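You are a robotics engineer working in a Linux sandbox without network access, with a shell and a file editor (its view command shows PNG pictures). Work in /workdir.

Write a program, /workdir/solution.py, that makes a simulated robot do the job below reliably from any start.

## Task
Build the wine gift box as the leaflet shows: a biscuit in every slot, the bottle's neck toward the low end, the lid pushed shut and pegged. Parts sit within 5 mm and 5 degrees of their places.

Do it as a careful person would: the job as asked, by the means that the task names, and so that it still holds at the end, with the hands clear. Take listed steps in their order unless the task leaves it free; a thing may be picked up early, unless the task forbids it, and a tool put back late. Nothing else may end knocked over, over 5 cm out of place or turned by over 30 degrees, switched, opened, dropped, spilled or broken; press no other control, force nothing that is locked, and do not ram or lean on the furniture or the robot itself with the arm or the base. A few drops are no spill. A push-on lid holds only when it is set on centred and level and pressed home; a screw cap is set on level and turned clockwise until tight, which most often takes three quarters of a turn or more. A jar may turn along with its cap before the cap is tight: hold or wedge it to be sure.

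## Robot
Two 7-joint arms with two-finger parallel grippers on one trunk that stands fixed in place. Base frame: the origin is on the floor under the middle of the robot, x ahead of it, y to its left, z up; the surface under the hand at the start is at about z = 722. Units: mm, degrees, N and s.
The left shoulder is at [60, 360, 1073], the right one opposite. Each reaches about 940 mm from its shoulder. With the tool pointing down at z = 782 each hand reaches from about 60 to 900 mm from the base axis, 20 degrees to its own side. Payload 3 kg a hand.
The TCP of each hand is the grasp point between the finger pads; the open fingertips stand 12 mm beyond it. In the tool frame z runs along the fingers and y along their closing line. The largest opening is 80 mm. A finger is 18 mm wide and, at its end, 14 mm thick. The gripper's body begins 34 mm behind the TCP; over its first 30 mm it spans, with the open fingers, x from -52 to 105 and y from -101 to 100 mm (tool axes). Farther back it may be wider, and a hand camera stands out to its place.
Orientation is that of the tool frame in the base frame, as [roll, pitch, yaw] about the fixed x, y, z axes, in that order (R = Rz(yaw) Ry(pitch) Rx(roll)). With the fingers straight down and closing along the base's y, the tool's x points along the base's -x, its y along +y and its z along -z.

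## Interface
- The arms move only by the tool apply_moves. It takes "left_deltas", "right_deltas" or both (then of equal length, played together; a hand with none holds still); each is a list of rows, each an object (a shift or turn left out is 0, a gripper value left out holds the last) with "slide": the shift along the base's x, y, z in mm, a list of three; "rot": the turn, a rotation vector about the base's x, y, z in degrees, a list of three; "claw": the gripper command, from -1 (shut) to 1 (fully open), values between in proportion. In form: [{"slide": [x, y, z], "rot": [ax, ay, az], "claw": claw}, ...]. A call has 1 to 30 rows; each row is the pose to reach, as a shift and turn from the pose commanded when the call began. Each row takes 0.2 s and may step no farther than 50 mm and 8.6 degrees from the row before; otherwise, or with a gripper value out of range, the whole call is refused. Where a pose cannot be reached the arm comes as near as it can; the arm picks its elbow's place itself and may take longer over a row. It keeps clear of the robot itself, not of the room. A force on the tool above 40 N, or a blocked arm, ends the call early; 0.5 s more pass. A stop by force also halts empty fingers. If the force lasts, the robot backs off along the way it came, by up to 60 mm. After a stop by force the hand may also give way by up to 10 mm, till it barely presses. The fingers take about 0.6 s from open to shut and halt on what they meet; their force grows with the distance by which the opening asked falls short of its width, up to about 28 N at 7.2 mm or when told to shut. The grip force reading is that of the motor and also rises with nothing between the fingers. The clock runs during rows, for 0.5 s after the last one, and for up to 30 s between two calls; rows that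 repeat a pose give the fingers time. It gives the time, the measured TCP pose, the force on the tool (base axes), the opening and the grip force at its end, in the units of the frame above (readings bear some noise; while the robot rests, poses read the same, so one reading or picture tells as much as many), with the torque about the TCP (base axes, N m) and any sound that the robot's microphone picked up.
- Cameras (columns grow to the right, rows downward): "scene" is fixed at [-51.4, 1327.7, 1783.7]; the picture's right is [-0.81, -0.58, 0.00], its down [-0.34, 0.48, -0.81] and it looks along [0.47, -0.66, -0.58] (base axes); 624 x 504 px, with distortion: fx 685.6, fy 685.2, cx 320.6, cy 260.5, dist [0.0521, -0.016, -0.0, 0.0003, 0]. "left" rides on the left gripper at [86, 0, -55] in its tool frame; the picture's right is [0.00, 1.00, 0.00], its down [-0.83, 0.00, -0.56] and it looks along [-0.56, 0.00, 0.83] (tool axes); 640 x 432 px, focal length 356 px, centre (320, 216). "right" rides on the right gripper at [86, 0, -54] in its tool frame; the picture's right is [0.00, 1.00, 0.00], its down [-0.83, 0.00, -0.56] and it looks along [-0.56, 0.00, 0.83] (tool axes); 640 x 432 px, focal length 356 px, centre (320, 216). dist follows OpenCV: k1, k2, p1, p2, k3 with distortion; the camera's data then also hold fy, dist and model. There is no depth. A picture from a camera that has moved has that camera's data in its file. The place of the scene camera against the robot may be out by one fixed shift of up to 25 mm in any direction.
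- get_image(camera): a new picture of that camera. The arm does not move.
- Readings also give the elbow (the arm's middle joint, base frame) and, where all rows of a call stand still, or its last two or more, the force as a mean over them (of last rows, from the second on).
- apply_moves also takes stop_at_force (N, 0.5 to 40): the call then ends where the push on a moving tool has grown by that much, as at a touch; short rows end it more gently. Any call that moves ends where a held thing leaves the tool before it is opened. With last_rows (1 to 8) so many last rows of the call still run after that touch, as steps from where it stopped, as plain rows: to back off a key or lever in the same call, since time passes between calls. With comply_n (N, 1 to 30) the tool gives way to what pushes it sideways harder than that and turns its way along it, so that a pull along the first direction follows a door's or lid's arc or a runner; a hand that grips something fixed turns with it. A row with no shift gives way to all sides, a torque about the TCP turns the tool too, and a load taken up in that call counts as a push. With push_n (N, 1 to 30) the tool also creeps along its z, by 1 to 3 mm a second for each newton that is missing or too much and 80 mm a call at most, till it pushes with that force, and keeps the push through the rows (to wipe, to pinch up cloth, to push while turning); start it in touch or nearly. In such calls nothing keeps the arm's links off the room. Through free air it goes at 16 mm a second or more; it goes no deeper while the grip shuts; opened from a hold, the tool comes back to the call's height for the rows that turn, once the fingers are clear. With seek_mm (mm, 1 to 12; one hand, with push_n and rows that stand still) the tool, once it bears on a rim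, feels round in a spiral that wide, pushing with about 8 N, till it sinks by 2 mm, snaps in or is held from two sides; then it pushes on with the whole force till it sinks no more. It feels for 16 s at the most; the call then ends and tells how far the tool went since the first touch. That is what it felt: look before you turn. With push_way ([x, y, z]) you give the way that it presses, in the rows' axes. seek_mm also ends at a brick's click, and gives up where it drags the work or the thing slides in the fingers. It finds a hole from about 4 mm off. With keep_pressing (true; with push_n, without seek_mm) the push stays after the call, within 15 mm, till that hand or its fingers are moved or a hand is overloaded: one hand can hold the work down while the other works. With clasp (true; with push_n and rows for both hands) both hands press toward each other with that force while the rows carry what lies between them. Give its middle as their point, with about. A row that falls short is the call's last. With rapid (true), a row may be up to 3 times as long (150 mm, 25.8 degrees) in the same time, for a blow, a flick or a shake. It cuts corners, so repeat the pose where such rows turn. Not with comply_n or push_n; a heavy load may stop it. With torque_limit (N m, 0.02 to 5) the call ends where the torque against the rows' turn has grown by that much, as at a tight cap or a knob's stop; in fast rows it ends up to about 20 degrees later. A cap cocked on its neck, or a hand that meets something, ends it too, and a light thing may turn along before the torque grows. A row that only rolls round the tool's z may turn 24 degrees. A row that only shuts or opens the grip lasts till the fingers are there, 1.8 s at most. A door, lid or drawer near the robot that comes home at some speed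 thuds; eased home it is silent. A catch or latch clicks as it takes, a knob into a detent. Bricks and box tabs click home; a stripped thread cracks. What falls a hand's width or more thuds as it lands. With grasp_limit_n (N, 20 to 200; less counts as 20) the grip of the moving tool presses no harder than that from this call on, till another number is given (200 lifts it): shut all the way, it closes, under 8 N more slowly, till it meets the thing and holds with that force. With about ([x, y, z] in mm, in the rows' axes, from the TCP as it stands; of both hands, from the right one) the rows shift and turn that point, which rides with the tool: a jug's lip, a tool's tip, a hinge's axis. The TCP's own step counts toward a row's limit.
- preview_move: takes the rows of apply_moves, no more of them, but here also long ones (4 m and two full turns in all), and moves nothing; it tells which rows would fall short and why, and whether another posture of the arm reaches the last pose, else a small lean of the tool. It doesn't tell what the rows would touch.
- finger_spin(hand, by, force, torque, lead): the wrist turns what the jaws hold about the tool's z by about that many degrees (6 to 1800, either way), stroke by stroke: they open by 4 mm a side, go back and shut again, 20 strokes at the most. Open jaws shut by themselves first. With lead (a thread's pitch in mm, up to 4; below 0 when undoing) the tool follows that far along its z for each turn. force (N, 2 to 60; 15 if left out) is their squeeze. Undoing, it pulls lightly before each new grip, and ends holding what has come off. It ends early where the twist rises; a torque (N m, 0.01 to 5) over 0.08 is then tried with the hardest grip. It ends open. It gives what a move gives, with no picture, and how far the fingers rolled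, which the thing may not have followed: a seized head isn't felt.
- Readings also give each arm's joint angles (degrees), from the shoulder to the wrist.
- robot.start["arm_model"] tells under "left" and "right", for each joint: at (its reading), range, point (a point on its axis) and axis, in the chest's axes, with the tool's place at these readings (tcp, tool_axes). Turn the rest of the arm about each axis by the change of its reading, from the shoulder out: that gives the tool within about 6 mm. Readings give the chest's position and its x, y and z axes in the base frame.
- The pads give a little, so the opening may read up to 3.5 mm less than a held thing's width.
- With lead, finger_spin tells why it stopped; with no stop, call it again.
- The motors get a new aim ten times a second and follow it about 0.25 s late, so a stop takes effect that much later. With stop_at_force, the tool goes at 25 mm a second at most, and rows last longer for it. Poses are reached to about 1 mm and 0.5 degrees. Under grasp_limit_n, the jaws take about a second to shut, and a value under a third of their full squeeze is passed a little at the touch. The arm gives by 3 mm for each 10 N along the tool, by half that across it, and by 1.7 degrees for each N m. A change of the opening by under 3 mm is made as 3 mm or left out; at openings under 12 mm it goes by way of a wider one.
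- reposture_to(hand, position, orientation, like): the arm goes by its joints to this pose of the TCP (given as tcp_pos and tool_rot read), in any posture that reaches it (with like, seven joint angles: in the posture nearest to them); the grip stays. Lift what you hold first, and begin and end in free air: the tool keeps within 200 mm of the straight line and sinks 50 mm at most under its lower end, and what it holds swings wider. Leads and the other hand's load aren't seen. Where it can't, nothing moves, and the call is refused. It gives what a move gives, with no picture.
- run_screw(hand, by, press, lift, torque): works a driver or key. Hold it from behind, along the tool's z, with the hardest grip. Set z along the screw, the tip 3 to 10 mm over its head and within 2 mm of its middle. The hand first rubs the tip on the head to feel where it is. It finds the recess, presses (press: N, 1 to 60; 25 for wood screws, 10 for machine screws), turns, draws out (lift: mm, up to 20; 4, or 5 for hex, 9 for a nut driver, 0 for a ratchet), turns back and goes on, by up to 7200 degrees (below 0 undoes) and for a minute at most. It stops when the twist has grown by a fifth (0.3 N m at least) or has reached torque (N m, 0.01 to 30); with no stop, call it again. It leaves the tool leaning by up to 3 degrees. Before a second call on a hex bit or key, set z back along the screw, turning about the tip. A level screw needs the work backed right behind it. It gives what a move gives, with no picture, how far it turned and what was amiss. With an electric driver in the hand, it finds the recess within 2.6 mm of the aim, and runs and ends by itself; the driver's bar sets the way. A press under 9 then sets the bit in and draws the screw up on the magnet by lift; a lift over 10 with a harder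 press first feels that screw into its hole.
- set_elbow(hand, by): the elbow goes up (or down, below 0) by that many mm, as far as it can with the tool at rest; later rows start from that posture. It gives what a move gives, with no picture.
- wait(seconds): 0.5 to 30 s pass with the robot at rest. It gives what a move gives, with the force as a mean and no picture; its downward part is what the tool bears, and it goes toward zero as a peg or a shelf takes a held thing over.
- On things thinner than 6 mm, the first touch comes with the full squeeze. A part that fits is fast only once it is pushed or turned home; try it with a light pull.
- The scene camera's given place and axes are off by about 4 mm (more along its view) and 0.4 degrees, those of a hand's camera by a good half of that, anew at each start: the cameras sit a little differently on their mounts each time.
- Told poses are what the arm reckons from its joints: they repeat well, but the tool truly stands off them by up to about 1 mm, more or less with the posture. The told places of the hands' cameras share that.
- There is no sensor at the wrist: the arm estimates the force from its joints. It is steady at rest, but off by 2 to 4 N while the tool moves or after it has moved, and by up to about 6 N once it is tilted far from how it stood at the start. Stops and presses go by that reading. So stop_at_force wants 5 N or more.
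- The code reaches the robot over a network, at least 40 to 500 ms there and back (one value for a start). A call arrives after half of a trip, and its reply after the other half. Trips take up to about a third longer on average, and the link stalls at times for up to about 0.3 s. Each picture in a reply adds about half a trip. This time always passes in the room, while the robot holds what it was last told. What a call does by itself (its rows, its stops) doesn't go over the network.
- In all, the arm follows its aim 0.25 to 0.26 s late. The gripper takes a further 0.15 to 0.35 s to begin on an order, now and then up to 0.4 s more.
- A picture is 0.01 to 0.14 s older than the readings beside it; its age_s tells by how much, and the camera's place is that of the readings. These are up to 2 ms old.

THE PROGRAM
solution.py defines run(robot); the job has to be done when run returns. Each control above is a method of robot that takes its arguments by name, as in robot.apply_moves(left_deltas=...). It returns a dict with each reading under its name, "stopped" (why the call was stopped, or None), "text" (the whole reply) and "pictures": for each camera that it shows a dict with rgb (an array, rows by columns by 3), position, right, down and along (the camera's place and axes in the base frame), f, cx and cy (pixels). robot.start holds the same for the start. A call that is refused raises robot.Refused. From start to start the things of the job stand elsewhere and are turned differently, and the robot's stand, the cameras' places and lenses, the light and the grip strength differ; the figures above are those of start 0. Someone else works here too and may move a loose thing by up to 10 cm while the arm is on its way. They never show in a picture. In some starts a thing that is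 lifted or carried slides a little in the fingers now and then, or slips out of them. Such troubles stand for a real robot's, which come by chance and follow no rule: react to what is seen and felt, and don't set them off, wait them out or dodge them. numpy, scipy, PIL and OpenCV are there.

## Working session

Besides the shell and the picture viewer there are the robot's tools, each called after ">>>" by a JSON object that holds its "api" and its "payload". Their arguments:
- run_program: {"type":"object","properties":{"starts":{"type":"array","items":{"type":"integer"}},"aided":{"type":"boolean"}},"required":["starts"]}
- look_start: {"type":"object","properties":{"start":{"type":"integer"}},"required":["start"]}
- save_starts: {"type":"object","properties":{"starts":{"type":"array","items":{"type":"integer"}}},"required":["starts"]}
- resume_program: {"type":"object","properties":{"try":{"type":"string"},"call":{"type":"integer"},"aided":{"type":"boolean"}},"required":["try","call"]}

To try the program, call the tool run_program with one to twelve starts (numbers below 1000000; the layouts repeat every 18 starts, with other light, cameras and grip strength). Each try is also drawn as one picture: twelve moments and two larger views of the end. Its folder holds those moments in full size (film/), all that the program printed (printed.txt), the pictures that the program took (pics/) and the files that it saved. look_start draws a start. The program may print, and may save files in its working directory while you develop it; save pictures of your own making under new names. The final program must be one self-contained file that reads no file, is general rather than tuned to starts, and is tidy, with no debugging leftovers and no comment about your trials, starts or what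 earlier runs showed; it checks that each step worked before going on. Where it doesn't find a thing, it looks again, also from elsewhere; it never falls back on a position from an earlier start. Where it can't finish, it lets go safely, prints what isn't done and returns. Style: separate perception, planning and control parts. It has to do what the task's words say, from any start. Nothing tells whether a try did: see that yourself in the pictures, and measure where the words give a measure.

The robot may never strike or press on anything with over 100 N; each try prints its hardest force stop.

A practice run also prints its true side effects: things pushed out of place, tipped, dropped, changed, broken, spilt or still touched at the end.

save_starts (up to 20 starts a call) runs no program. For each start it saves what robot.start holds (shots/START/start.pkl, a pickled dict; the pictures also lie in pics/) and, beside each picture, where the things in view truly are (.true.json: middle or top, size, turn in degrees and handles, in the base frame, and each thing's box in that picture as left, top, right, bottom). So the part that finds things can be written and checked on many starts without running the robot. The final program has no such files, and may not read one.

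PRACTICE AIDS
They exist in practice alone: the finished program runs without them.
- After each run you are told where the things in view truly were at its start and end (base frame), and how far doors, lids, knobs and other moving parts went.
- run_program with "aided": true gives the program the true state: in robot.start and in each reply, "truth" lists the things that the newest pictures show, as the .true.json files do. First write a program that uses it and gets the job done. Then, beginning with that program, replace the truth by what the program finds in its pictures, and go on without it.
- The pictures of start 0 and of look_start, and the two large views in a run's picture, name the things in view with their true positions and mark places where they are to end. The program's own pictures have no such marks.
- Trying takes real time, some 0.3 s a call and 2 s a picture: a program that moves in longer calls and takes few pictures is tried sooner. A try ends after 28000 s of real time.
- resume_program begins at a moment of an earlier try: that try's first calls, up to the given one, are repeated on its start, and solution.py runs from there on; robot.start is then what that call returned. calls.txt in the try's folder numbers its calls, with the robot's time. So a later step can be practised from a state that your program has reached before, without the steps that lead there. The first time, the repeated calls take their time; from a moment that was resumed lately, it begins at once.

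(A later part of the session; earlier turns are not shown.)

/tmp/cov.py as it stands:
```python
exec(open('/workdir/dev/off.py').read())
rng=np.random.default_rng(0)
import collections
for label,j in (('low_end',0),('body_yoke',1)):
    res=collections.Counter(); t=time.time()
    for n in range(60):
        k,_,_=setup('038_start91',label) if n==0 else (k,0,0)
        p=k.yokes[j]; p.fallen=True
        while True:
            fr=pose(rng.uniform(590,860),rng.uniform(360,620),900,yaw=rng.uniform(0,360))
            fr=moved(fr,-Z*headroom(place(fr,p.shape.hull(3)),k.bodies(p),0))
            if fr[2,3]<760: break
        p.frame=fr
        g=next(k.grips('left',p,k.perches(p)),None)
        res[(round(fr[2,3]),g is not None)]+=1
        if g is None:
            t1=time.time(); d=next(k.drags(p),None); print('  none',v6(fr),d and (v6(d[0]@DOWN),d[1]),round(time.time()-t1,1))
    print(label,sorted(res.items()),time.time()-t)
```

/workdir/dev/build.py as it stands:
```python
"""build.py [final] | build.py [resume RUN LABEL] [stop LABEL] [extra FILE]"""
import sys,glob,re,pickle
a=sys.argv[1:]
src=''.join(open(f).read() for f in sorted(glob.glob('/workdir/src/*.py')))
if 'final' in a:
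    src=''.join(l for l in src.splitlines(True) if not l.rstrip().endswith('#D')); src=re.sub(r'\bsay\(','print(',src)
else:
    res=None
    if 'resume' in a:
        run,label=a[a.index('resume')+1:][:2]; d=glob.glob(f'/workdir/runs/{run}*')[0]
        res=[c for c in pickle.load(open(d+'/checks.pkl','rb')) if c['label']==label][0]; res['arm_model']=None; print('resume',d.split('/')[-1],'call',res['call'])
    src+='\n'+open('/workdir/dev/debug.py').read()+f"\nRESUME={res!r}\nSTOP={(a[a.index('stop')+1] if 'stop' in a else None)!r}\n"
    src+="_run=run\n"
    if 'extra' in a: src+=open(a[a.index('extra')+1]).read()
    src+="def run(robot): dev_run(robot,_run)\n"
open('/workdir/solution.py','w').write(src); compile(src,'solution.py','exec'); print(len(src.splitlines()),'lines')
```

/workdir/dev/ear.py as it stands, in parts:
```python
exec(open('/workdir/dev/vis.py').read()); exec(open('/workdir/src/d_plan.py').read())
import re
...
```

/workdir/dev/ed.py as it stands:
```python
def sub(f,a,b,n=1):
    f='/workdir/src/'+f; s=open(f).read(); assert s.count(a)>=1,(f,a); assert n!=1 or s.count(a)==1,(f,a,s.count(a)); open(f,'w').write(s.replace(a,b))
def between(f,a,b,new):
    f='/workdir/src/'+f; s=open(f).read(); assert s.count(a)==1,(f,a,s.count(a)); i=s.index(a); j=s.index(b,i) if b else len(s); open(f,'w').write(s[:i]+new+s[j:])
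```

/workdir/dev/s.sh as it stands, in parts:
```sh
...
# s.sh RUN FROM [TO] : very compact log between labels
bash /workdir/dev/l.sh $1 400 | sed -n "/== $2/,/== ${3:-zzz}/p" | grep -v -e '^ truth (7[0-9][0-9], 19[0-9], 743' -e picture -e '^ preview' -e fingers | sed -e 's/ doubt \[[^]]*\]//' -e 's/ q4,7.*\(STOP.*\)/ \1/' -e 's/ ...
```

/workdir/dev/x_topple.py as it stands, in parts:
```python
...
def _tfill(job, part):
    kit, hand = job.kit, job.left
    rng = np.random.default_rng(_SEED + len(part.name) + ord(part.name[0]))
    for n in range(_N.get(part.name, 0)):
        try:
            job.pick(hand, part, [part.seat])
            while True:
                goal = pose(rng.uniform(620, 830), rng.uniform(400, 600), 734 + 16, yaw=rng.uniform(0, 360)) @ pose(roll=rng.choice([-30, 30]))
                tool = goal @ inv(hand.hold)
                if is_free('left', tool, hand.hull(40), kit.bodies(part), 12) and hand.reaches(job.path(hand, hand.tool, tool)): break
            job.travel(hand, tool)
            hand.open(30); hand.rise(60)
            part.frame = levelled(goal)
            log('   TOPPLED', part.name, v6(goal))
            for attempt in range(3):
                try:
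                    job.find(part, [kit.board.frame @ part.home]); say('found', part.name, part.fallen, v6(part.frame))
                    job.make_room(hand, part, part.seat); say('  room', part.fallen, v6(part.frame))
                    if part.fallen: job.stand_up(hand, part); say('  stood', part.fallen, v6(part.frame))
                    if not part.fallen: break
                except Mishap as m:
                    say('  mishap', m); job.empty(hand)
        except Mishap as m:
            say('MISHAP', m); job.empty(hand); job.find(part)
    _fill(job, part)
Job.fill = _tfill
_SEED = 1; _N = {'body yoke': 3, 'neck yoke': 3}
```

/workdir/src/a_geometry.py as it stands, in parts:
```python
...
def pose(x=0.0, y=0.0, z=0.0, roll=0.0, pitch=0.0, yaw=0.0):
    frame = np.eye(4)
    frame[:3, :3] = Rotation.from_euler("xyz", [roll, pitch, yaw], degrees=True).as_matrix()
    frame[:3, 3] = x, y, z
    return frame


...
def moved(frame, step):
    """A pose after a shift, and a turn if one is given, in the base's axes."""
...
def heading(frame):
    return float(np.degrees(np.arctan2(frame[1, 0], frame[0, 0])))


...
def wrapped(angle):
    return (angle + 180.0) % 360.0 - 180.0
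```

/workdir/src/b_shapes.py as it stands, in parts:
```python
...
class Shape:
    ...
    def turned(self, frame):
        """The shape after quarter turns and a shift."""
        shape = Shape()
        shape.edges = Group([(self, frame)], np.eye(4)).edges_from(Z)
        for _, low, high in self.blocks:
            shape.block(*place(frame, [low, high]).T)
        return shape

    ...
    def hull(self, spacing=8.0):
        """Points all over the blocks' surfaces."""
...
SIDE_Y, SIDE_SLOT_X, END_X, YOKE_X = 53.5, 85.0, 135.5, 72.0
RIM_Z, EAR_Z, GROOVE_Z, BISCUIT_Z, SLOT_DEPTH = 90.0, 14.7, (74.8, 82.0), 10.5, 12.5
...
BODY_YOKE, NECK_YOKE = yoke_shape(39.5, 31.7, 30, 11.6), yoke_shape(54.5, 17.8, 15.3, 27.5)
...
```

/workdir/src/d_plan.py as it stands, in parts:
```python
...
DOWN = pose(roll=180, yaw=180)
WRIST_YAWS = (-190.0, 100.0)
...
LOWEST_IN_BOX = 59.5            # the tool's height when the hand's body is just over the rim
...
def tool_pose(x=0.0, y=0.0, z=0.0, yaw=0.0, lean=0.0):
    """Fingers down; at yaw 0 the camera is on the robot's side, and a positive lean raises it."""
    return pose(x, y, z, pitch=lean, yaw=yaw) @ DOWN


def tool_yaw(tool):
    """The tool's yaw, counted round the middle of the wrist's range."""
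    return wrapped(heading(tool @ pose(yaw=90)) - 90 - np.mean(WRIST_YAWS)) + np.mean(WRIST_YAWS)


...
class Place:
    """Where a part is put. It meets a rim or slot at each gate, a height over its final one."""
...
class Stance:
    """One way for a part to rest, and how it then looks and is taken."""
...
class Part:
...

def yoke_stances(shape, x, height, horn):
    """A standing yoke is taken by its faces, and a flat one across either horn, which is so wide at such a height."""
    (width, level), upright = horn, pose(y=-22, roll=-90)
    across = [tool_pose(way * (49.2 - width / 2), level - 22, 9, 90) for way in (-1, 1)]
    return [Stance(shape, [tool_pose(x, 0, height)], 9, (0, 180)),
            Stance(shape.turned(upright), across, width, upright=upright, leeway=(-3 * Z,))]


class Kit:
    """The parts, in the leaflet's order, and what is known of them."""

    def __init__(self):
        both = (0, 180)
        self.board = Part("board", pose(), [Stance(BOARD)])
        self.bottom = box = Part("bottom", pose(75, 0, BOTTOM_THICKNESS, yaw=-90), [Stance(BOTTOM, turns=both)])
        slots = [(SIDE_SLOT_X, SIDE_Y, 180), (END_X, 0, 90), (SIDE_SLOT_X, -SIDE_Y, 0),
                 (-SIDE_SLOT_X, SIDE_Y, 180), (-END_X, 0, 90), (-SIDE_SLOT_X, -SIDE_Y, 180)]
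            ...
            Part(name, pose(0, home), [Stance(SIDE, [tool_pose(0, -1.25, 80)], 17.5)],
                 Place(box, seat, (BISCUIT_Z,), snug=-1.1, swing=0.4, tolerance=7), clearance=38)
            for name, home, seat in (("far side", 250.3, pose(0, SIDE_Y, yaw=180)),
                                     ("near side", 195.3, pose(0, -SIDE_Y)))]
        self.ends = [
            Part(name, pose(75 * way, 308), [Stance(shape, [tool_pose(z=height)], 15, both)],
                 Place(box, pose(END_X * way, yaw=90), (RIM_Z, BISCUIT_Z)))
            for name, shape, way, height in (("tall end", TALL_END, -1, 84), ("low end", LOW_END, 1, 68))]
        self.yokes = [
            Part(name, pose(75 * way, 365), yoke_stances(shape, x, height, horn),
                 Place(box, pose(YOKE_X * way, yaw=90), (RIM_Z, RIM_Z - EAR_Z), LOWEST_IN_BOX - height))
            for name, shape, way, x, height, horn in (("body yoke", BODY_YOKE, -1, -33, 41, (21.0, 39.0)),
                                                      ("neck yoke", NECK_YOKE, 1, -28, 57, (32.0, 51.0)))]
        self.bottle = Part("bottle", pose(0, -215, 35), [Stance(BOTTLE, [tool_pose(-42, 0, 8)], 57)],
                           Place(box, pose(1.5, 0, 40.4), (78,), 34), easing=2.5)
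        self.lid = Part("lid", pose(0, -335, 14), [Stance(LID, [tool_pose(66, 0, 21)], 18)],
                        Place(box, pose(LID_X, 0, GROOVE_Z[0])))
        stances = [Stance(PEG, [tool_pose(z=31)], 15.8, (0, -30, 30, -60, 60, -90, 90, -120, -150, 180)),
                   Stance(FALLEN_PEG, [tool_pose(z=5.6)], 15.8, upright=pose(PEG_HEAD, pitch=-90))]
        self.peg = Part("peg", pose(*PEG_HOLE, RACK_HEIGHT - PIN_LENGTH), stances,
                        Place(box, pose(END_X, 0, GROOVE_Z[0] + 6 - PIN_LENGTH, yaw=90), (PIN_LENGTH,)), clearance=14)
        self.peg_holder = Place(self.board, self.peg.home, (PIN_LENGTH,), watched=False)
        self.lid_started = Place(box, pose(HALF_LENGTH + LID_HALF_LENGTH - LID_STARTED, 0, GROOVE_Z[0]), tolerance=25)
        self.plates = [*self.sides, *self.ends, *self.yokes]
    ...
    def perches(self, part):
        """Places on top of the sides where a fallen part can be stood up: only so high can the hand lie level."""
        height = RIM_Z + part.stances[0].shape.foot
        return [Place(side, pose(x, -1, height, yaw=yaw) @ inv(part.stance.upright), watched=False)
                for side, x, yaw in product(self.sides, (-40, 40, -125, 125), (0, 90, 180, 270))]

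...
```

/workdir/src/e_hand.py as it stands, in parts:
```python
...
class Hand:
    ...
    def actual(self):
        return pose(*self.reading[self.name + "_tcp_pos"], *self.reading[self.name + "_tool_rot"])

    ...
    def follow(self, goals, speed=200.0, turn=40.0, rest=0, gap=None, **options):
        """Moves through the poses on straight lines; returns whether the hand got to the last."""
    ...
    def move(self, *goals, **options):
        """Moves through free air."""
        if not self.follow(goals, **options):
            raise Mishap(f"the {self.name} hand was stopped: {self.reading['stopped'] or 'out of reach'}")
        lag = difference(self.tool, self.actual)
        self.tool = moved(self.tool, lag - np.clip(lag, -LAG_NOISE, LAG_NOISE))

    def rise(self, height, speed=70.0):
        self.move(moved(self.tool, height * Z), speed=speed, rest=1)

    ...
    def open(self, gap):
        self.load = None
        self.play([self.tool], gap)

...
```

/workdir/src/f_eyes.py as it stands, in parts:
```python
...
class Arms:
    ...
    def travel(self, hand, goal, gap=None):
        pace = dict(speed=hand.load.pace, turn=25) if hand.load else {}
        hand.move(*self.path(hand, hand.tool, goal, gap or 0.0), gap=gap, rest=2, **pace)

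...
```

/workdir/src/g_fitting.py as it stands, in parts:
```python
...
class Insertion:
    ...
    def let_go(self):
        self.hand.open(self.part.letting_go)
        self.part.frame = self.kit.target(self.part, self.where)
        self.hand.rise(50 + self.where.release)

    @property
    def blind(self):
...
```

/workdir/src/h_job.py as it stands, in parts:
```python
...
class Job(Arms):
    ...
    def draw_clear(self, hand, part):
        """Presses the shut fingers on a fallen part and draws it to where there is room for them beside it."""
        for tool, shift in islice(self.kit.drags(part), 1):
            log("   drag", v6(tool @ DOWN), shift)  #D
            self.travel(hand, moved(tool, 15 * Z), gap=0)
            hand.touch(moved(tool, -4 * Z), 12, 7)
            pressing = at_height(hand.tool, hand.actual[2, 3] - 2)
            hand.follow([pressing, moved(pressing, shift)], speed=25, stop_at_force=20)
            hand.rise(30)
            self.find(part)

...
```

```bash
cd /workdir; grep -v "picture\|TEXT" runs/041_start91/log.txt | sed -E "s/ T \[[^]]*\]//; s/ q4,7 [-0-9. ]*/ /; s/ +/ /g" | awk '/TOPPLED/{c++} c>=1' | grep -v "gap 80\.[0-9] 0" | cut -c1-230 | head -130
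```

```text
 TOPPLED body yoke [746.13 420.65 750. 30. 0. -35.11]
#335 t503.3 l n12 [ -3.32 -7.06 107.73] [-28.59 11.85 40.25] 1.0 -> [704.2 415.8 954.4] lag [0. 0.3 0.8] [-179.9 -3.9 -175.3] F [-1.3 1.2 -1.8] gap 79.9 0.1 
#338 t506.4 l n11 [ 8.94 -44.64 -4.45] [ 2.58 -4.47 50.06] 1.0 -> [712.8 371.1 949.5] lag [-0.3 0.3 0.4] [-180. 1. -124.9] F [0.1 2.2 0.4] gap 79.9 0.0 
 fit find body yoke [737.96 411.32 734.9 1.29 0.66 143.87] 52/128
 fit find body yoke [731.1 400.42 744.81 -0.18 6.18 143.49] 102/112
 truth (733, 403, 744, -37, 90) (800, 555, 761, 0, 0)
>> found body yoke True [731.1 400.42 744.81 -0.18 6.18 143.49]
 drag [695.36 420.52 756.81 0. 0. -30. ] [25. 0. 0.]
#340 t538.1 l n20 [ -17.75 49.71 -177.32] [ -0.24 1.07 -85.05] -1.0 -> [695.2 420.8 772.3] lag [-0.2 0.3 0.5] [179.9 0.2 150. ] F [-0.1 0.3 1.7] gap 0.0 32.4 
#341 t540.8 l n10 [ 0. 0. -19.] [ 0. -0. -0.] {'stop_at_force': 7} -> [695. 420.3 756.8] lag [-0.4 -0.2 -0. ] [179.9 0.2 150. ] F [ 0.4 -0.7 1.8] gap 0.0 32.1 stopped in row 10 (left hand): the force on the tool changed by as much
#342 t542.3 l n8 [25. 0. -2.] [0. 0. 0.] {'stop_at_force': 20} -> [702.4 421.6 758.1] lag [0. 0. 0.] [179.9 0.3 150.1] F [-2.6 -0.4 -0.6] gap 9.6 1.7 stopped in row 5 (left hand): the force on the tool passed its limit at 40 N (th
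#343 t544.0 l n6 [ 0. 0. 30.] [0. 0. 0.] -> [702.4 421.7 787.4] lag [ 0. 0.1 -0.7] [179.9 0.3 150. ] F [-0.8 -0.7 -2.4] gap 0.0 0.1 
#345 t547.0 l n11 [-13.39 -25.19 165.49] [ 0.9 4.27 33.33] 1.0 -> [688.8 396.1 952.8] lag [-0.2 -0.3 -0.8] [ 179.9 -4. -176.6] F [ 0.1 0.4 -0.1] gap 79.9 0.1 
#348 t550.2 l n11 [ 7.69 -44.87 -4.45] [ 2.46 -4.54 49.97] 1.0 -> [696.6 350.8 948.7] lag [-0.1 -0.7 -0.4] [ 179.9 0.9 -126.7] F [-0.2 1. -0.6] gap 79.9 0.0 
 fit find body yoke [728.38 400.08 746.3 7.07 6.6 144.29] 48/128
 fit find body yoke [734.39 400.2 744.51 -0.6 7.05 144.52] 108/114
 truth (736, 402, 744, -35, 90) (800, 555, 761, 0, 0)
>> room True [734.39 400.2 744.51 -0.6 7.05 144.52]
>> mishap there is no way to take the body yoke
#350 t559.3 l n6 [ 0. 0. 30.] [0. 0. 0.] -> [697. 351.1 978. ] lag [ 0.3 -0.4 -1.1] [ 179.9 0.8 -126.7] F [ 0.2 -1. 0.1] gap 79.9 0.2 
#352 t562.4 l n11 [ -4.4 44.68 -25.55] [ -2.46 4.54 -50. ] 1.0 -> [692.4 396.2 952.9] lag [ 0.1 -0. -0.7] [ 179.9 -3.9 -176.5] F [-1.7 -2.9 0.5] gap 79.9 0.0 
#355 t565.6 l n11 [ 7.66 -44.88 -4.45] [ 2.46 -4.54 49.97] 1.0 -> [700. 351.3 948.3] lag [ 0. -0. -0.8] [ 180. 1. -126.8] F [-0.9 0.7 -0.2] gap 79.9 0.1 
 fit find body yoke [736.93 403.03 745.79 -3.45 6.04 144.11] 45/120
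 fit find body yoke [734.85 399.34 744.85 0.17 4.2 146.33] 93/112
 truth (736, 402, 744, -35, 90) (800, 555, 761, 0, 0)
>> found body yoke True [734.85 399.34 744.85 0.17 4.2 146.33]
 drag [698.19 417.65 758.29 0. 0. -30. ] [12. 0. 0.]
#357 t579.4 l n20 [ -1.77 66.32 -175.84] [ -0.22 1.07 -83.41] -1.0 -> [698.2 416.9 772.4] lag [ 0. -0.8 -0.9] [-180. -0.1 150. ] F [-1.2 -0.8 1. ] gap 0.0 32.7 
#358 t581.8 l n10 [ 0. 0. -19.] [0. 0. 0.] {'stop_at_force': 7} -> [698.5 417.5 757.3] lag [ 0.3 -0.2 -0. ] [-180. -0.1 150. ] F [-2.4 -0.9 2.6] gap 0.0 32.4 stopped in row 9 (left hand): the force on the tool changed by as much a
#359 t583.7 l n6 [12. 0. -2.] [0. 0. 0.] {'stop_at_force': 20} -> [709. 417.4 757.8] lag [0. 0. 0.] [-179.9 -0.1 150. ] F [-1.5 0.3 2.8] gap 0.0 0.1 stopped in row 6 (left hand): the force on the tool passed its limit at 40 N (the
#360 t585.5 l n6 [ 0. 0. 30.] [0. 0. 0.] -> [709.4 417.2 787.5] lag [ 0.4 -0.2 -0.3] [-179.9 -0.1 150. ] F [-0.1 0.5 -2.8] gap 0.0 0.0 
#362 t589.1 l n14 [-16.25 -22. 165.79] [ 1.01 3.83 33.32] 1.0 -> [693.3 395.5 953.5] lag [ 0.6 0.1 -0.1] [ 179.7 -3.9 -176.5] F [-0.9 -1.4 -1.6] gap 79.5 0.0 
#365 t592.3 l n11 [ 7.6 -44.89 -4.45] [ 2.4 -4.57 49.97] 1.0 -> [700.4 350.9 948.9] lag [ 0. 0.4 -0.2] [-179.8 1.1 -126.5] F [-0.4 0.4 1. ] gap 79.5 0.0 
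 fit find body yoke [737.67 397.62 745.09 9.23 4.6 146.15] 46/128
 fit find body yoke [741.6 398.9 745.37 -3.71 3.06 147.13] 89/103
 truth (743, 401, 745, -34, 94) (800, 555, 761, 0, 0)
>> room True [741.6 398.9 745.37 -3.71 3.06 147.13]
 preview left hand would fall short: row 5, 6 (row 5: joint 5 at its end (1 is at the shoulder); short by 62.0 mm and 40.0 degrees; another
 preview left hand would fall short: row 5, 6 (row 5: joint 2, 5 at its end (1 is at the shoulder); short by 88.0 mm and 46.0 degrees; anot
 preview left hand would fall short: row 5, 6 (row 5: joint 5 at its end (1 is at the shoulder); short by 36.0 mm and 32.0 degrees; another
grip body yoke [ 699.46 406.13 755.77 3.09 -8.28 -123.32] [ 685.23 329.06 879.78 -178.65 -77.9 89. ]
#371 t606.2 l n30 [ -0.89 55.61 -158.36] [ -2.54 -11.9 -175.99] -0.125 -> [700.1 406.4 791.4] lag [0.6 0.3 0.6] [176.9 8.1 56.7] F [-2.9 -2.1 1. ] gap 34.8 0.0 
#372 t607.2 l n2 [0. 0. 0.] [0. 0. 0.] -> [699.9 406.6 791. ] lag [0.4 0.5 0.2] [176.9 8.1 56.7] F [-2.3 -1.4 0.2] gap 34.8 0.2 
 fingers [ 0.26 4. -0.19 4. ]
 fit body yoke [-0.36 -1.64 0.58 0. 0. -3.07] 23/48
 truth (743, 401, 745, -34, 94) (800, 555, 761, 0, 0)
#374 t608.9 l n5 [1.6 3.36 0.8 ] [ 0.24 0.08 -3.06] -0.125 -> [701.6 409.6 791.5] lag [ 0.5 0.1 -0.1] [177. 8.4 53.7] F [-2.1 -1.1 1.8] gap 34.8 0.1 
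 fingers [ 0.22 4. -0.24 4. ]
 fit body yoke [ 0.3 -0.31 0.34 0. 0. -0.16] 30/48
 truth (743, 401, 745, -34, 94) (800, 555, 761, 0, 0)
#376 t610.0 l n2 [ -0.07 0.53 -18.65] [ 0.05 0. -0.16] -> [701.1 410.1 772.5] lag [ 0.1 0.1 -0.4] [177. 8.4 53.7] F [-1.2 -0.7 1.2] gap 34.8 0.0 
#377 t611.8 l n6 [ 0. 0. -16.] [0.05 0. 0. ] {'stop_at_force': 12} -> [701.2 410.7 757.4] lag [0.2 0.7 0.5] [177. 8.4 53.7] F [ 0. -0.7 3. ] gap 34.8 0.0 
#378 t612.8 l n2 [ 0. 0. -3.] [-0. -0. 0.] {'stop_at_force': 8} -> [701.3 410.7 757.2] lag [0.3 0.7 3.3] [177.3 8.4 53.8] F [-2.3 -1. 8.1] gap 34.8 0.3 
#379 t613.8 l n2 [0. 0. 3.27] [0. 0. 0.] -> [701.2 410.8 757.4] lag [0.2 0.8 0.2] [177. 8.4 53.7] F [-0.1 -0.6 2.8] gap 34.8 0.1 
#380 t614.9 l n1 [0. 0. 0.] [0. 0. 0.] -1.0 -> [701.3 410.5 758.3] lag [0.3 0.5 1.1] [177. 8.3 53.7] F [ 0.3 -1.3 2.5] gap 0.0 32.7 
#381 t615.9 l n2 [0. 0. 0.] [0. 0. 0.] -> [701.3 410.5 758.3] lag [0.3 0.5 1.1] [177. 8.3 53.7] F [ 0.2 -1.3 2.5] gap 0.0 33.1 
#382 t617.0 l n1 [0. 0. 0.] [0. 0. 0.] -0.125 -> [701.3 410.3 757. ] lag [ 0.3 0.3 -0.2] [177.5 8.1 53.7] F [-1.4 -1.8 1.4] gap 35.1 0.1 
#383 t618.8 l n6 [ 0. 0. 39.73] [0.05 0. 0. ] -> [700.7 410.3 796.5] lag [-0.3 0.3 -0.4] [177.4 8.1 53.7] F [ 0.2 -1.3 -2.9] gap 35.1 0.1 
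>> mishap the body yoke is not where it was thought to be
#384 t620.6 l n6 [ 0. 0. 30.] [0. 0. 0.] -> [701.6 410.2 826.9] lag [ 0.6 0.2 -0. ] [177.4 8.1 53.7] F [-1.1 -2.4 -1.8] gap 35.1 0.0 
#386 t626.1 l n22 [ -0.45 -13.48 126.66] [ 11.6 10.37 129.18] 1.0 -> [700.7 396.5 953.5] lag [ 0.2 -0. -0.1] [ 179.8 -4. -176.5] F [-2.1 -0.3 -0.1] gap 79.9 0.0 
#389 t629.3 l n11 [ 7.63 -44.89 -4.45] [ 2.45 -4.54 49.97] 1.0 -> [708.7 352.3 949.2] lag [0.5 0.7 0.1] [ 179.9 0.8 -126.4] F [ 0.3 0.7 -0.4] gap 79.9 0.1 
 fit find body yoke [747. 399.83 745.97 1.96 2.31 143.48] 41/128
 fit find body yoke [740.48 406.69 745.03 -0.29 6.73 146.23] 114/121
 truth (742, 409, 745, -34, 90) (800, 555, 761, 0, 0)
>> found body yoke True [740.48 406.69 745.03 -0.29 6.73 146.23]
 drag [703.81 425.04 756.64 0. 0. -30. ] [12. 0. 0.]
#391 t643.1 l n20 [ -4.36 73.4 -177.49] [ -0.22 1.07 -83.39] -1.0 -> [703.9 425.2 771.6] lag [ 0.1 0.2 -0. ] [179.9 -0.2 150.1] F [-1. 0.6 1.2] gap 0.0 32.4 
#392 t645.8 l n10 [ 0. 0. -19.] [ 0. -0. 0.] {'stop_at_force': 7} -> [703.5 425.4 757. ] lag [-0.3 0.4 -0. ] [179.9 -0.2 150.1] F [-0.3 0.6 2.2] gap 0.0 32.3 stopped in row 10 (left hand): the force on the tool changed by as much 
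#393 t647.6 l n6 [12. 0. -2.] [0. 0. 0.] {'stop_at_force': 20} -> [715.6 425.9 757.6] lag [-0.2 0.9 2.6] [-180. -0.1 150.1] F [-7.6 -0.3 7.7] gap 0.0 31.9 
#394 t649.3 l n6 [ 0. 0. 30.] [0. 0. 0.] -> [715.9 425.1 784.9] lag [ 0.1 0.1 -0.1] [179.9 -0.2 150.1] F [-1. 0.1 1.2] gap 0.0 32.4 
#396 t652.4 l n11 [-17.39 -22.7 168.59] [ 0.92 3.95 33.91] 1.0 -> [698.6 402.4 953.6] lag [0.2 0.1 0. ] [ 179.9 -4. -176.2] F [-0.4 -1.1 -1.4] gap 79.9 0.0 
#399 t655.6 l n11 [ 8.04 -44.82 -4.45] [ 2.5 -4.52 49.97] 1.0 -> [706.3 357.8 949.2] lag [-0.2 0.3 0.1] [ 180. 1. -126.2] F [0. 0. 1.5] gap 79.9 0.0 
 fit find body yoke [744.49 407.46 747.54 1.51 8.23 148.31] 39/128
 fit find body yoke [747.65 407.65 745.43 -0.17 7.24 146.33] 110/123
 truth (749, 410, 745, -34, 90) (800, 555, 761, 0, 0)
>> room True [747.65 407.65 745.43 -0.17 7.24 146.33]
grip body yoke [ 705.32 415.39 749.43 7.24 0.17 -123.65] [795.33 323.67 880.9 -84.03 -89.88 -5.83]
#402 t670.7 l n30 [ -1.14 57.86 -108.84] [ 10.23 -4.93 -177.16] -0.125 -> [705.6 415.6 840.7] lag [0.3 0.2 0.4] [172.8 -0.4 56.4] F [-1. -0.6 0.9] gap 35.1 0.0 
#403 t672.2 l n5 [ 0. 0. -55.86] [0. 0. 0.] -> [705.7 415.4 784.3] lag [ 0.4 0. -0.1] [172.8 -0.4 56.4] F [-1.3 -1. 1.4] gap 35.1 0.0 
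 fingers [ 0.15 4. -0.09 4. ]
 fit body yoke [-0.09 -0.38 -0.01 -0. 0. -0.16] 42/48
 truth (749, 410, 745, -34, 90) (800, 555, 761, 0, 0)
#405 t673.4 l n2 [ 0.3 0.38 -19. ] [ 0.02 -0.01 -0.16] -> [705.8 416. 765.4] lag [ 0.2 0.2 -0. ] [172.8 -0.4 56.4] F [-0.8 -1.6 0.4] gap 35.1 0.0 
#406 t675.1 l n6 [ 0. 0. -16.] [ 0. 0. -0.] {'stop_at_force': 12} -> [705.9 415.7 750.1] lag [ 0.3 -0.1 0.7] [172.9 -0.4 56.4] F [-0.4 -1.1 3.8] gap 35.1 0.0 
#407 t676.1 l n2 [ 0. 0. -3.] [0. 0. 0.] {'stop_at_force': 8} -> [706. 415.7 749.9] lag [ 0.4 -0.1 3.5] [173.1 -0.4 56.5] F [-1.8 -1.4 8.7] gap 35.1 0.4 
#408 t677.1 l n2 [0. 0. 3.47] [0. 0. 0.] -> [705.8 415.7 750.1] lag [ 0.2 -0.1 0.2] [172.9 -0.4 56.4] F [-0.2 -1.2 3.5] gap 35.1 0.1 
#409 t678.2 l n1 [0. 0. 0.] [0. 0. 0.] -1.0 -> [705.8 415.7 750.4] lag [ 0.2 -0.1 0.5] [172.9 -0.4 56.4] F [-0.5 -0.1 3.4] gap 18.9 42.9 
#410 t679.2 l n2 [0. 0. 0.] [0. 0. 0.] -> [705.8 415.7 750.4] lag [ 0.2 -0.1 0.5] [172.9 -0.4 56.4] F [-0.4 -0.2 3.4] gap 18.9 43.3 
#411 t681.1 l n6 [ 0. 0. 25.] [0. 0. 0.] -> [706.1 416.1 775. ] lag [0.5 0.3 0.1] [172.9 -0.4 56.4] F [-1.6 -1.3 -1.8] gap 18.9 42.7 
#412 t688.0 l n30 [ 75.59 -76.78 136.88] [-71.48 26.76 17.74] -> [781.9 339.7 911.5] lag [ 0.7 0.7 -0.3] [161.8 75.4 68.4] F [-1. -0.9 -1.4] gap 18.9 42.7 
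#413 t690.0 l n7 [ 14.17 -14.4 -2.92] [-13.4 5.02 3.33] -> [795.4 324.6 908.3] lag [ 0. 0. -0.6] [-125.2 89.8 144.8] F [-1.1 -1.8 -2. ] gap 18.9 43.1 
#414 t692.5 l n10 [ -0.06 0.01 -31. ] [ 0. 0. -0.] {'stop_at_force': 8} -> [796.2 325. 887.8] lag [ 0.9 0.4 -0. ] [111.4 89.5 21.4] F [-1.9 -2.5 0. ] gap 18.1 42.9 stopped in row 9 (left hand): the force on the tool changed by as 
#415 t693.5 l n1 [0. 0. 0.] [0. 0. 0.] -0.22499999999999998 -> [795.3 324.6 886.9] lag [-0. -0. -0.9] [-152.9 89.6 117. ] F [-1.1 -0.7 -2.1] gap 31.4 0.1 
#416 t695.4 l n7 [ 0. 0. 50.] [0. 0. 0.] -> [795.1 324.6 937. ] lag [-0.2 -0. -0.8] [-151.7 89.6 118.2] F [-1.4 -1.1 -1.7] gap 31.4 0.0 
#418 t700.6 l n20 [-3.64 -8.79 15.78] [73.6 69.47 64.88] 1.0 -> [791.7 315.8 952.8] lag [ 0. -0. -0.8] [-179.9 -3.9 176.4] F [-0.9 -0.4 2.2] gap 79.9 0.1 
#421 t704.0 l n11 [ 2.28 -45.48 -4.45] [ 1.9 -4.8 49.97] 1.0 -> [794.5 270.8 948.5] lag [ 0.5 0.5 -0.6] [ 179.9 1.1 -133.5] F [-1.5 -0.6 -1.2] gap 79.9 0.2 
 fit find body yoke [828.54 316.19 843.01 -0.45 -0.17 179.76] 89/96
 fit find body yoke [922.2 223.28 742.37 7.4 -2.15 91.48] 50/88
 truth (830, 316, 862, 0, 0) (800, 555, 761, 0, 0)
>> stood False [828.54 316.19 843.01 -0.45 -0.17 179.76]
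grip body yoke [795.66 316.01 884.1 0.45 0.17 -0.24] [746.01 261.3 792.96 0. -0. 0.17]
#424 t718.1 l n10 [ 1.68 45.68 -30.03] [ -0.05 1.29 -46.89] -0.42500000000000004 -> [795.9 316.5 918.4] lag [ 0.2 0.5 -0.7] [179.8 -0.1 179.9] F [-2.2 -2.3 -0.4] gap 23.3 0.1 
 fingers [ 0.24 4. -0.31 4. ]
 fit body yoke [ 0.03 0.28 0.04 0. -0. -0.25] 24/24
 truth (830, 316, 862, 0, 0) (800, 555, 761, 0, 0)
#426 t719.3 l n2 [ 0.03 0.43 -18.95] [-0. 0. -0.25] -> [796. 316.6 899.6] lag [ 0.3 0.2 -0.5] [179.8 -0.1 179.4] F [-1.7 -0.7 2.1] gap 23.3 0.0 
#427 t721.1 l n6 [ 0. 0. -16.] [-0. 0. -0.] {'stop_at_force': 12} -> [796. 316.6 884. ] lag [ 0.3 0.2 -0.1] [179.8 -0.1 179.4] F [-0.8 -0.8 2.2] gap 23.3 0.0 
#428 t722.2 l n1 [0. 0. 0.] [0. 0. 0.] -1.0 -> [796. 316.6 884.1] lag [ 0.3 0.2 -0. ] [179.8 -0.1 179.4] F [-0.8 -0.8 2.3] gap 8.1 42.8 
#429 t723.2 l n2 [0. 0. 0.] [0. 0. 0.] -> [796. 316.6 884.1] lag [ 0.3 0.2 -0. ] [179.8 -0.1 179.4] F [-0.8 -0.9 2.3] gap 8.1 42.9 
#430 t725.0 l n6 [ 0. 0. 25.] [0. 0. 0.] -> [795.7 316.5 908.8] lag [ 0. 0.1 -0.3] [179.8 -0.1 179.4] F [-0.4 -1. -2.1] gap 8.1 42.7 
#432 t732.3 l n30 [-123.41 83.22 -98.37] [-24.93 -21.95 80.77] -> [672.7 399.9 810.2] lag [ 0.4 0.2 -0.6] [-150.1 -0.2 -97.5] F [-0.7 -0.7 1.6] gap 8.1 43.6 
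#433 t733.9 l n5 [ 0. 0. -25.31] [-0. -0. 0.] -> [672.5 399.8 784.7] lag [ 0.2 0.1 -0.8] [-150.1 -0.2 -97.5] F [-1.6 -0.9 2.7] gap 8.1 43.1 
#434 t735.0 l n1 [0. 0. 0.] [0. 0. 0.] -0.25 -> [672.5 399.7 784.7] lag [ 0.2 0. -0.8] [-150.1 -0.2 -97.5] F [-1.7 -0.8 2.8] gap 30.0 0.0 
#435 t737.2 l n8 [ 0. 0. 60.] [0. 0. 0.] -> [672.8 399.9 844.3] lag [ 0.5 0.2 -1.2] [-150.1 -0.2 -97.5] F [ 0.5 -1.7 -1.1] gap 30.0 0.1 
 TOPPLED body yoke [696.94 429.32 750. -30. 0. 82.32]
#437 t741.2 l n15 [-17.19 23.64 108.12] [ 20.16 25.64 -75.29] 1.0 -> [655.5 423.1 953. ] lag [ 0.4 -0.2 -0.6] [ 179.9 -4.2 -173.8] F [-0.2 -0.3 -0.4] gap 79.9 0.1 
#440 t744.6 l n11 [ 9.83 -44.46 -4.45] [ 2.68 -4.41 49.97] 1.0 -> [665.2 378.7 948.3] lag [ 0.3 -0.1 -0.8] [-179.9 0.8 -123.6] F [-1.3 -0.2 1. ] gap 79.9 0.0 
 fit find body yoke [676.48 459.16 741.01 -0.77 -0.4 -85.02] 59/132
 fit find body yoke [675.81 431.4 744.96 1.89 5.88 87.42] 112/120
 truth (678, 431, 745, 87, 88) (800, 555, 761, 0, 0)
>> found body yoke True [675.81 431.4 744.96 1.89 5.88 87.42]
>> room True [675.81 431.4 744.96 1.89 5.88 87.42]
grip body yoke [656.7 394.99 761.13 -6.39 -22.99 -0.08] [ 822.68 188.44 881.66 -0.03 64.88 -179.88]
#443 t760.1 l n14 [ -8.21 16.15 -153.01] [ 4.99 -23.3 -56.85] -0.125 -> [656.9 394.8 794.8] lag [ 0.2 -0.2 -1.3] [-173.6 22.9 179.8] F [-0.9 0.3 2.4] gap 34.8 0.0 
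 fingers [ 0.24 4. -0.26 4. ]
 fit body yoke [-1.06 -0.3 -0.44 -0. 0. 1.59] 51/64
 truth (678, 431, 745, 87, 88) (800, 555, 761, 0, 0)
#445 t761.3 l n2 [ 1.29 -1.64 -19.2 ] [0.06 0.16 1.58] -> [657.8 393.3 776.8] lag [-0.2 -0. 0. ] [-173.5 22.8 -178.5] F [-1.6 -0.6 1.9] gap 34.8 0.0 
#446 t763.0 l n6 [ 0. 0. -16.] [0. 0. 0.] {'stop_at_force': 12} -> [658.4 393.4 761.5] lag [0.4 0.1 0.7] [-173.6 22.8 -178.6] F [-2.6 -0.3 4.4] gap 34.8 0.1 
```

```bash
cd /workdir; grep -v "picture\|TEXT" runs/041_start91/log.txt | sed -E "s/ T \[[^]]*\]//; s/ q4,7 [-0-9. ]*/ /; s/ +/ /g" | awk '/^#446 /{c++} c>=1' | grep -v "gap 80\.[0-9] 0\|gap 79\.[0-9] 0" | cut -c1-200 | head -72
```

```text
#446 t763.0 l n6 [ 0. 0. -16.] [0. 0. 0.] {'stop_at_force': 12} -> [658.4 393.4 761.5] lag [0.4 0.1 0.7] [-173.6 22.8 -178.6] F [-2.6 -0.3 4.4] gap 34.8 0.1 
#447 t764.0 l n2 [ 0. 0. -3.] [0. 0. 0.] {'stop_at_force': 8} -> [658.4 393.4 761.2] lag [0.4 0.1 3.4] [-173.9 22.9 -178.6] F [-4.4 -1.2 10.1] gap 34.8 0.1 
#448 t765.0 l n2 [0. 0. 3.4] [0. 0. 0.] -> [658.4 393.4 761.4] lag [0.4 0.1 0.2] [-173.7 22.8 -178.6] F [-3. -0.4 4.9] gap 34.8 0.1 
#449 t766.3 l n1 [0. 0. 0.] [0. 0. 0.] -1.0 -> [658.5 393.4 760.4] lag [ 0.5 0.1 -0.8] [-173.7 22.8 -178.6] F [-1.2 -0.7 1.5] gap 0.0 32.9 
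#450 t767.3 l n2 [0. 0. 0.] [0. 0. 0.] -> [658.5 393.4 760.5] lag [ 0.5 0.1 -0.7] [-173.7 22.8 -178.6] F [-1.2 -0.6 1.4] gap 0.0 33.4 
#451 t768.5 l n1 [0. 0. 0.] [0. 0. 0.] -0.125 -> [658.5 393. 760.5] lag [ 0.5 -0.3 -0.7] [-173.7 22.8 -178.6] F [-1.4 -2.4 1.5] gap 34.8 0.0 
#452 t770.2 l n6 [ 0. 0. 39.6] [0. 0. 0.] -> [658.1 393.8 800.5] lag [ 0.1 0.5 -0.3] [-173.7 22.8 -178.6] F [-0.8 -0.7 -0.3] gap 35.1 0.0 
>> mishap the body yoke is not where it was thought to be
#453 t772.0 l n6 [ 0. 0. 30.] [0. 0. 0.] -> [658.1 392.9 830.1] lag [ 0.1 -0.4 -0.7] [-173.7 22.8 -178.6] F [-1.1 -1.2 -0.6] gap 35.1 0.1 
 fit find body yoke [739.03 435.07 742.12 -0.43 -0.56 -65.44] 49/128
 fit find body yoke [714.72 421.86 739.26 -0.25 -0.11 115.13] 125/128
 truth (718, 423, 738, 115, 90) (800, 555, 761, 0, 0)
>> found body yoke True [714.72 421.86 739.26 -0.25 -0.11 115.13]
>> room True [714.72 421.86 739.26 -0.25 -0.11 115.13]
grip body yoke [ 681.87 449.17 751.22 -0.13 33.25 -154.94] [795.73 161.63 881.95 -0.21 -56.99 -89.68]
#461 t795.4 l n30 [ 36.24 67.05 -114.96] [ 43.55 38.02 -194.08] -0.125 -> [680.6 446.7 833.4] lag [ 0.1 0. -0.8] [177.9 -31.5 33.5] F [-0.4 -0.6 1.6] gap 35.1 0.1 
#462 t797.1 l n6 [ 1.34 2.48 -47.95] [ 2.68 -0.56 -7.31] -> [682.1 450. 785.8] lag [ 0.2 0.8 -0.4] [-180. -33.4 25.3] F [-0.3 -0.4 2.9] gap 35.1 0.2 
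 fingers [ 0.32 4. -0.25 4. ]
 fit body yoke [ 0.03 -1.01 0.12 0. -0. -0.23] 42/48
 truth (718, 423, 738, 115, 90) (800, 555, 761, 0, 0)
#464 t798.3 l n2 [ 1.01 0.56 -18.88] [ 0. 0. -0.23] -> [682.9 450.4 767.4] lag [0. 0.6 0.1] [-179.9 -33.4 24.8] F [-1.6 -1.1 2.5] gap 35.1 0.1 
#465 t800.0 l n6 [ 0. 0. -16.] [ 0. 0. -0.] {'stop_at_force': 12} -> [683.1 448.8 753. ] lag [ 0.2 -1. 1.7] [-179.8 -33.4 24.8] F [-2.7 -1.7 7.8] gap 34.8 0.0 
#466 t801.0 l n2 [ 0. 0. -3.] [0. 0. 0.] {'stop_at_force': 8} -> [683.2 448.6 752.5] lag [ 0.3 -1.2 4.2] [-179.5 -33.6 24.6] F [-3.8 -2.5 13.8] gap 34.8 0.1 
#467 t802.2 l n3 [0. 0. 4.15] [0. 0. 0.] -> [683.1 448.6 752.6] lag [ 0.2 -1.2 0.1] [-179.9 -33.3 24.8] F [-2.3 -2.4 6.6] gap 34.8 0.0 
#468 t803.4 l n1 [0. 0. 0.] [0. 0. 0.] -1.0 -> [683. 450.3 751.9] lag [ 0.1 0.9 -0.6] [-179.9 -33.3 24.8] F [-1.9 -0.3 1.9] gap 0.0 33.1 
#469 t804.3 l n2 [0. 0. 0.] [0. 0. 0.] -> [683.1 450.3 752.1] lag [ 0.2 0.9 -0.4] [-179.9 -33.3 24.8] F [-1.7 -0.2 1.9] gap 0.0 33.3 
#470 t805.5 l n1 [0. 0. 0.] [0. 0. 0.] -0.125 -> [683.1 448.8 752.5] lag [ 0.2 -0.6 0. ] [-179.9 -33.3 24.7] F [-0.4 -3. 3.7] gap 34.8 0.1 
#471 t807.3 l n6 [ 0. 0.36 38.85] [0. 0. 0.] -> [683. 450. 790.8] lag [ 0.1 0.2 -0.5] [-179.9 -33.3 24.8] F [-1.6 -0.5 0.8] gap 35.1 0.1 
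>> mishap the body yoke is not where it was thought to be
#472 t809.0 l n6 [ 0. 0. 30.] [0. 0. 0.] -> [683. 450.1 820.9] lag [ 0.1 0.3 -0.4] [-179.9 -33.3 24.8] F [-1.5 -0.3 0.3] gap 35.1 0.1 
 fit find body yoke [747.96 420.42 742.79 -0.31 0.74 91.82] 54/136
 fit find body yoke [735.37 423.8 738.48 -0.58 -0.08 117.96] 124/128
 truth (738, 425, 738, 118, 90) (800, 555, 761, 0, 0)
>> found body yoke True [735.37 423.8 738.48 -0.58 -0.08 117.96]
>> room True [735.37 423.8 738.48 -0.58 -0.08 117.96]
grip body yoke [ 702.13 449.96 747.36 -0.08 0.58 -152.04] [795.33 323.67 880.9 -84.03 -89.88 -5.83]
#480 t838.1 l n30 [ 19.24 77.67 -81.08] [ 2.11 2.07 -207.45] -0.125 -> [702. 450.8 867. ] lag [-0.1 0.8 -1. ] [-179.6 -0.8 27.8] F [-1.4 -0.4 0.8] gap 34.8 0.0 
#481 t840.1 l n7 [ 0. 0. -85.69] [-0. -0. 0.] -> [702.5 450. 781.2] lag [ 0.4 0. -1.2] [-179.7 -0.8 27.9] F [-0.4 -3. 1.7] gap 34.8 0.1 
 fingers [ 0.26 4. -0.24 4. ]
 fit body yoke [-0.25 -0.44 0.55 0. -0. -0.23] 43/48
 truth (738, 425, 738, 118, 90) (800, 555, 761, 0, 0)
#483 t841.2 l n2 [ 0.61 0.12 -18.44] [-0.05 0. -0.23] -> [702.8 451.1 763.3] lag [ 0.1 1. -0.6] [-179.6 -0.7 28. ] F [-0.5 -0.2 2.5] gap 34.8 0.0 
#484 t843.0 l n6 [ 0. -0.22 -16. ] [-0.09 -0. -0.03] {'stop_at_force': 12} -> [703. 450.5 747.6] lag [ 0.3 0.4 -0.3] [179.8 -0.7 28. ] F [-1.2 -0.3 1.2] gap 34.8 0.1 
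#485 t844.0 l n2 [ 0. 0. -3.] [-0. -0. 0.] {'stop_at_force': 8} -> [703. 450.4 746.2] lag [0.3 0.3 1.3] [-180. -0.7 28. ] F [-1.4 0.4 5.2] gap 34.8 0.6 
#486 t844.9 l n2 [0. 0. 1.28] [0. 0. 0.] -> [702.9 450.5 746.2] lag [0.2 0.4 0. ] [179.9 -0.7 28. ] F [-0.6 0.4 4. ] gap 34.8 0.8 
#487 t846.1 l n1 [0. 0. 0.] [0. 0. 0.] -1.0 -> [702.5 450.2 746.3] lag [-0.2 0.1 0.1] [-179.9 -0.7 27.2] F [-1.6 -1. 5.6] gap 20.7 43.0 
#488 t847.1 l n2 [0. 0. 0.] [0. 0. 0.] -> [702.5 450.2 746.4] lag [-0.2 0.1 0.2] [-179.9 -0.7 27.2] F [-1.8 -1.1 5.6] gap 20.7 42.9 
#489 t848.8 l n6 [ 0. 0. 25.] [0. 0. 0.] -> [701.6 450.4 769.6] lag [-1.1 0.3 -1.6] [-179.8 -0.4 27.3] F [-4.4 -0.2 -0.4] gap 19.6 43.3 
#490 t855.9 l n30 [ 67.63 -93.04 140.49] [-58.65 35.48 35.42] -> [770.7 357.8 911.1] lag [ 0.7 0.8 -0.2] [155.9 64.4 52.8] F [-1.7 -0.2 -1.8] gap 18.5 43.2 
#491 t858.4 l n10 [ 25.36 -34.89 -2.22] [-21.99 13.3 13.28] -> [795.6 322.3 908.6] lag [ 0.2 0.2 -0.5] [177. 89.9 87.3] F [-2.6 -1.9 -0.6] gap 18.5 43.1 
#492 t860.9 l n10 [ -0.06 0.01 -31. ] [0. 0. 0.] {'stop_at_force': 8} -> [795.4 322.3 885.3] lag [ 0.1 0.1 -0. ] [-125.6 90. 144.8] F [-2. -0.3 -0.6] gap 18.5 43.2 stopped in row 9 (left hand): the fo
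#493 t862.0 l n1 [0. 0. 0.] [0. 0. 0.] -0.22499999999999998 -> [795.4 322.4 884.8] lag [ 0.1 0.2 -0.5] [-157.5 89.6 112.9] F [-1.6 -0.9 -1.7] gap 31.4 0.0 
#494 t864.0 l n7 [ 0. 0. 50.] [0. 0. 0.] -> [795.7 323.1 934.8] lag [ 0.4 0.9 -0.5] [-158.2 89.6 112.2] F [-1.3 -2.3 -3. ] gap 31.4 0.0 
 fit find body yoke [914.27 217.98 742.39 2.07 -0.16 89.6 ] 55/100
 fit find body yoke [ 948.11 342.03 725.91 0.07 0.25 -111.79] 82/88
 truth (947, 343, 726, 68, 90) (800, 555, 761, 0, 0)
>> stood True [ 948.11 342.03 725.91 0.07 0.25 -111.79]
>> MISHAP there is no way to take the body yoke
 fit find body yoke [ 995.79 228.9 721.92 1.18 0.54 -111.59] 62/135
 fit find body yoke [ 945.53 341.4 728.59 -0.51 -0.1 -112.1 ] 81/95
 truth (947, 343, 726, 68, 90) (800, 555, 761, 0, 0)
 crept [-0.24 -1.31]
>> Trying again: there is no way to take the body yoke.
 fit find body yoke [1012.5 212.27 733.31 -2.08 -0.27 -114.24] 65/136
 fit find body yoke [ 948.16 341.8 726.22 0.15 0.08 -111.92] 85/94
 truth (947, 343, 726, 68, 90) (800, 555, 761, 0, 0)
>> Trying again: there is no way to take the body yoke.
 fit find body yoke [ 981.55 227.12 741.83 0.73 -0.58 -112.21] 61/136
 fit find body yoke [ 948.79 342.1 725.48 0.09 0.36 -111.74] 84/95
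 truth (947, 343, 726, 68, 90) (800, 555, 761, 0, 0)
>> Trying again: there is no way to take the body yoke.
 fit find body yoke [ 996.09 227.23 720.58 0.77 0.16 -111.84] 59/135
```

```bash
cd /workdir; grep -A1 "^#342 \|^#359 " runs/041_start91/log.txt | grep TEXT | cut -c1-420; cat > /tmp/e.py <<'E'
exec(open('dev/ed.py').read())
between('d_plan.py','def yoke_stances','class Kit:','''def flat_stance(shape):
    """A small plate that lies on a broad face is taken across its height, near either end."""
    _, half_thickness, height = shape.hull().max(0)
    upright, grips = pose(y=-height / 2, roll=-90), [tool_pose(x, 0, 13.5 - half_thickness) for x in (-37, 37)]
    return Stance(shape.turned(upright), grips, height, upright=upright, leeway=(4 * X, -4 * X, -3 * Z))


''')
between('d_plan.py','        self.yokes = [','        self.bottle =','''        self.yokes = [
            Part(name, pose(75 * way, 365), [Stance(shape, [tool_pose(x, 0, height)], 9, both)],
                 Place(box, pose(YOKE_X * way, yaw=90), (RIM_Z, RIM_Z - EAR_Z), LOWEST_IN_BOX - height))
            for name, shape, way, x, height in (("body yoke", BODY_YOKE, -1, -33, 41),
                                                ("neck yoke", NECK_YOKE, 1, -28, 57))]
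        for part in (self.ends[1], *self.yokes):        # the other plates are higher than the fingers open
            part.stances.append(flat_stance(part.shape))
''')
sub('d_plan.py','''    """The tool's yaw, counted round the middle of the wrist's range."""
    return wrapped(heading(tool @ pose(yaw=90)) - 90 - np.mean(WRIST_YAWS)) + np.mean(WRIST_YAWS)''','''    """The yaw that the tool would have if it swung straight down, counted round the middle of the wrist's range."""
    twist = 2 * np.arctan2(*Rotation.from_matrix((tool @ DOWN)[:3, :3]).as_quat()[2:])
    return wrapped(np.degrees(twist) - np.mean(WRIST_YAWS)) + np.mean(WRIST_YAWS)''')
sub('d_plan.py','(-40, 40, -125, 125)','(-40, 40, -122, 122)')
sub('g_fitting.py','''        self.hand.rise(50 + self.where.release)

    @property''','''        if self.part.fallen:
            self.hand.move(self.hand.tool @ pose(z=-22), speed=40)
        self.hand.rise(50 + self.where.release)

    @property''')
sub('h_job.py','''            self.travel(hand, moved(tool, 15 * Z), gap=0)
''','''            self.travel(hand, moved(tool, 15 * Z), gap=2)
''')
sub('h_job.py','''hand.actual[2, 3] - 2)
            hand.follow([pressing, moved(pressing, shift)], speed=25, stop_at_force=20)''','''hand.actual[2, 3] - 1.2)
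            hand.follow([pressing, moved(pressing, shift)], speed=12, stop_at_force=15)''')
E
python3 /tmp/e.py; python3 /tmp/cov.py
```

```text
   TEXT left joints allow a turn about the tool's z of: [200.0, -180.0] | stops so far: 1, the hardest at 40 N | stopped in row 5 (left hand): the force on the tool passed its limit at 40 N (the readings are from after the stop); the commanded pose is now the measured one
   TEXT left joints allow a turn about the tool's z of: [200.0, -180.0] | stops so far: 2, the hardest at 40 N | stopped in row 6 (left hand): the force on the tool passed its limit at 40 N (the readings are from after the stop); the commanded pose is now the measured one
  none [840.4  611.66 738.28   0.     0.     5.29] (array([798.2 , 617.41, 756.29,   0.  , -12.  , -60.  ]), array([ 21.65, -12.5 ,   0.  ])) 25.0
  none [823.18 615.11 738.28   0.     0.   -15.4 ] (array([786.14, 632.94, 754.68,   0.  ,   0.  , -60.  ]), array([-6.  , 10.39,  0.  ])) 3.8
  none [844.83 392.97 738.28   0.     0.   -48.68] (array([823.64, 428.2 , 754.68,   0.  ,   0.  , -60.  ]), array([12.,  0.,  0.])) 0.7
  none [827.95 492.78 748.28   0.     0.   123.95] (array([844.44, 455.12, 764.68,   0.  ,   0.  ,  -0.  ]), array([-10.39,   6.  ,   0.  ])) 1.9
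  none [ 746.15  410.47  748.28    0.      0.   -170.63] (array([787.26, 409.81, 764.68,   0.  ,   0.  , -90.  ]), array([-10.39,   6.  ,   0.  ])) 11.3
low_end [((738, False), 3), ((738, True), 16), ((748, False), 2), ((748, True), 39)] 61.76910638809204
  none [852.98 490.96 748.28   0.     0.   -88.76] (array([839.48, 490.66, 764.68,   0.  ,   0.  ,  -0.  ]), array([-10.39,   6.  ,   0.  ])) 0.9
  none [ 844.79  411.82  738.28    0.      0.   -175.62] (array([811.95, 401.93, 754.68,   0.  ,   0.  , -90.  ]), array([34.64, 20.  ,  0.  ])) 18.5
  none [792.02 382.54 748.28   0.     0.   153.31] (array([758.79, 391.02, 764.68,   0.  ,   0.  , -90.  ]), array([-12.5 ,  21.65,   0.  ])) 12.6
body_yoke [((738, False), 1), ((738, True), 4), ((748, False), 2), ((748, True), 52), ((754, True), 1)] 41.38946580886841
```

```bash
cd /workdir; sed -i "s/rng.uniform(400, 600)/rng.uniform(420, 590)/; s/_SEED = 1/_SEED = 2/" dev/x_topple.py; python3 dev/build.py resume 038_start91 low_end stop neck_yoke extra dev/x_topple.py
```

```text
resume 038_start91 call 318
2123 lines
```

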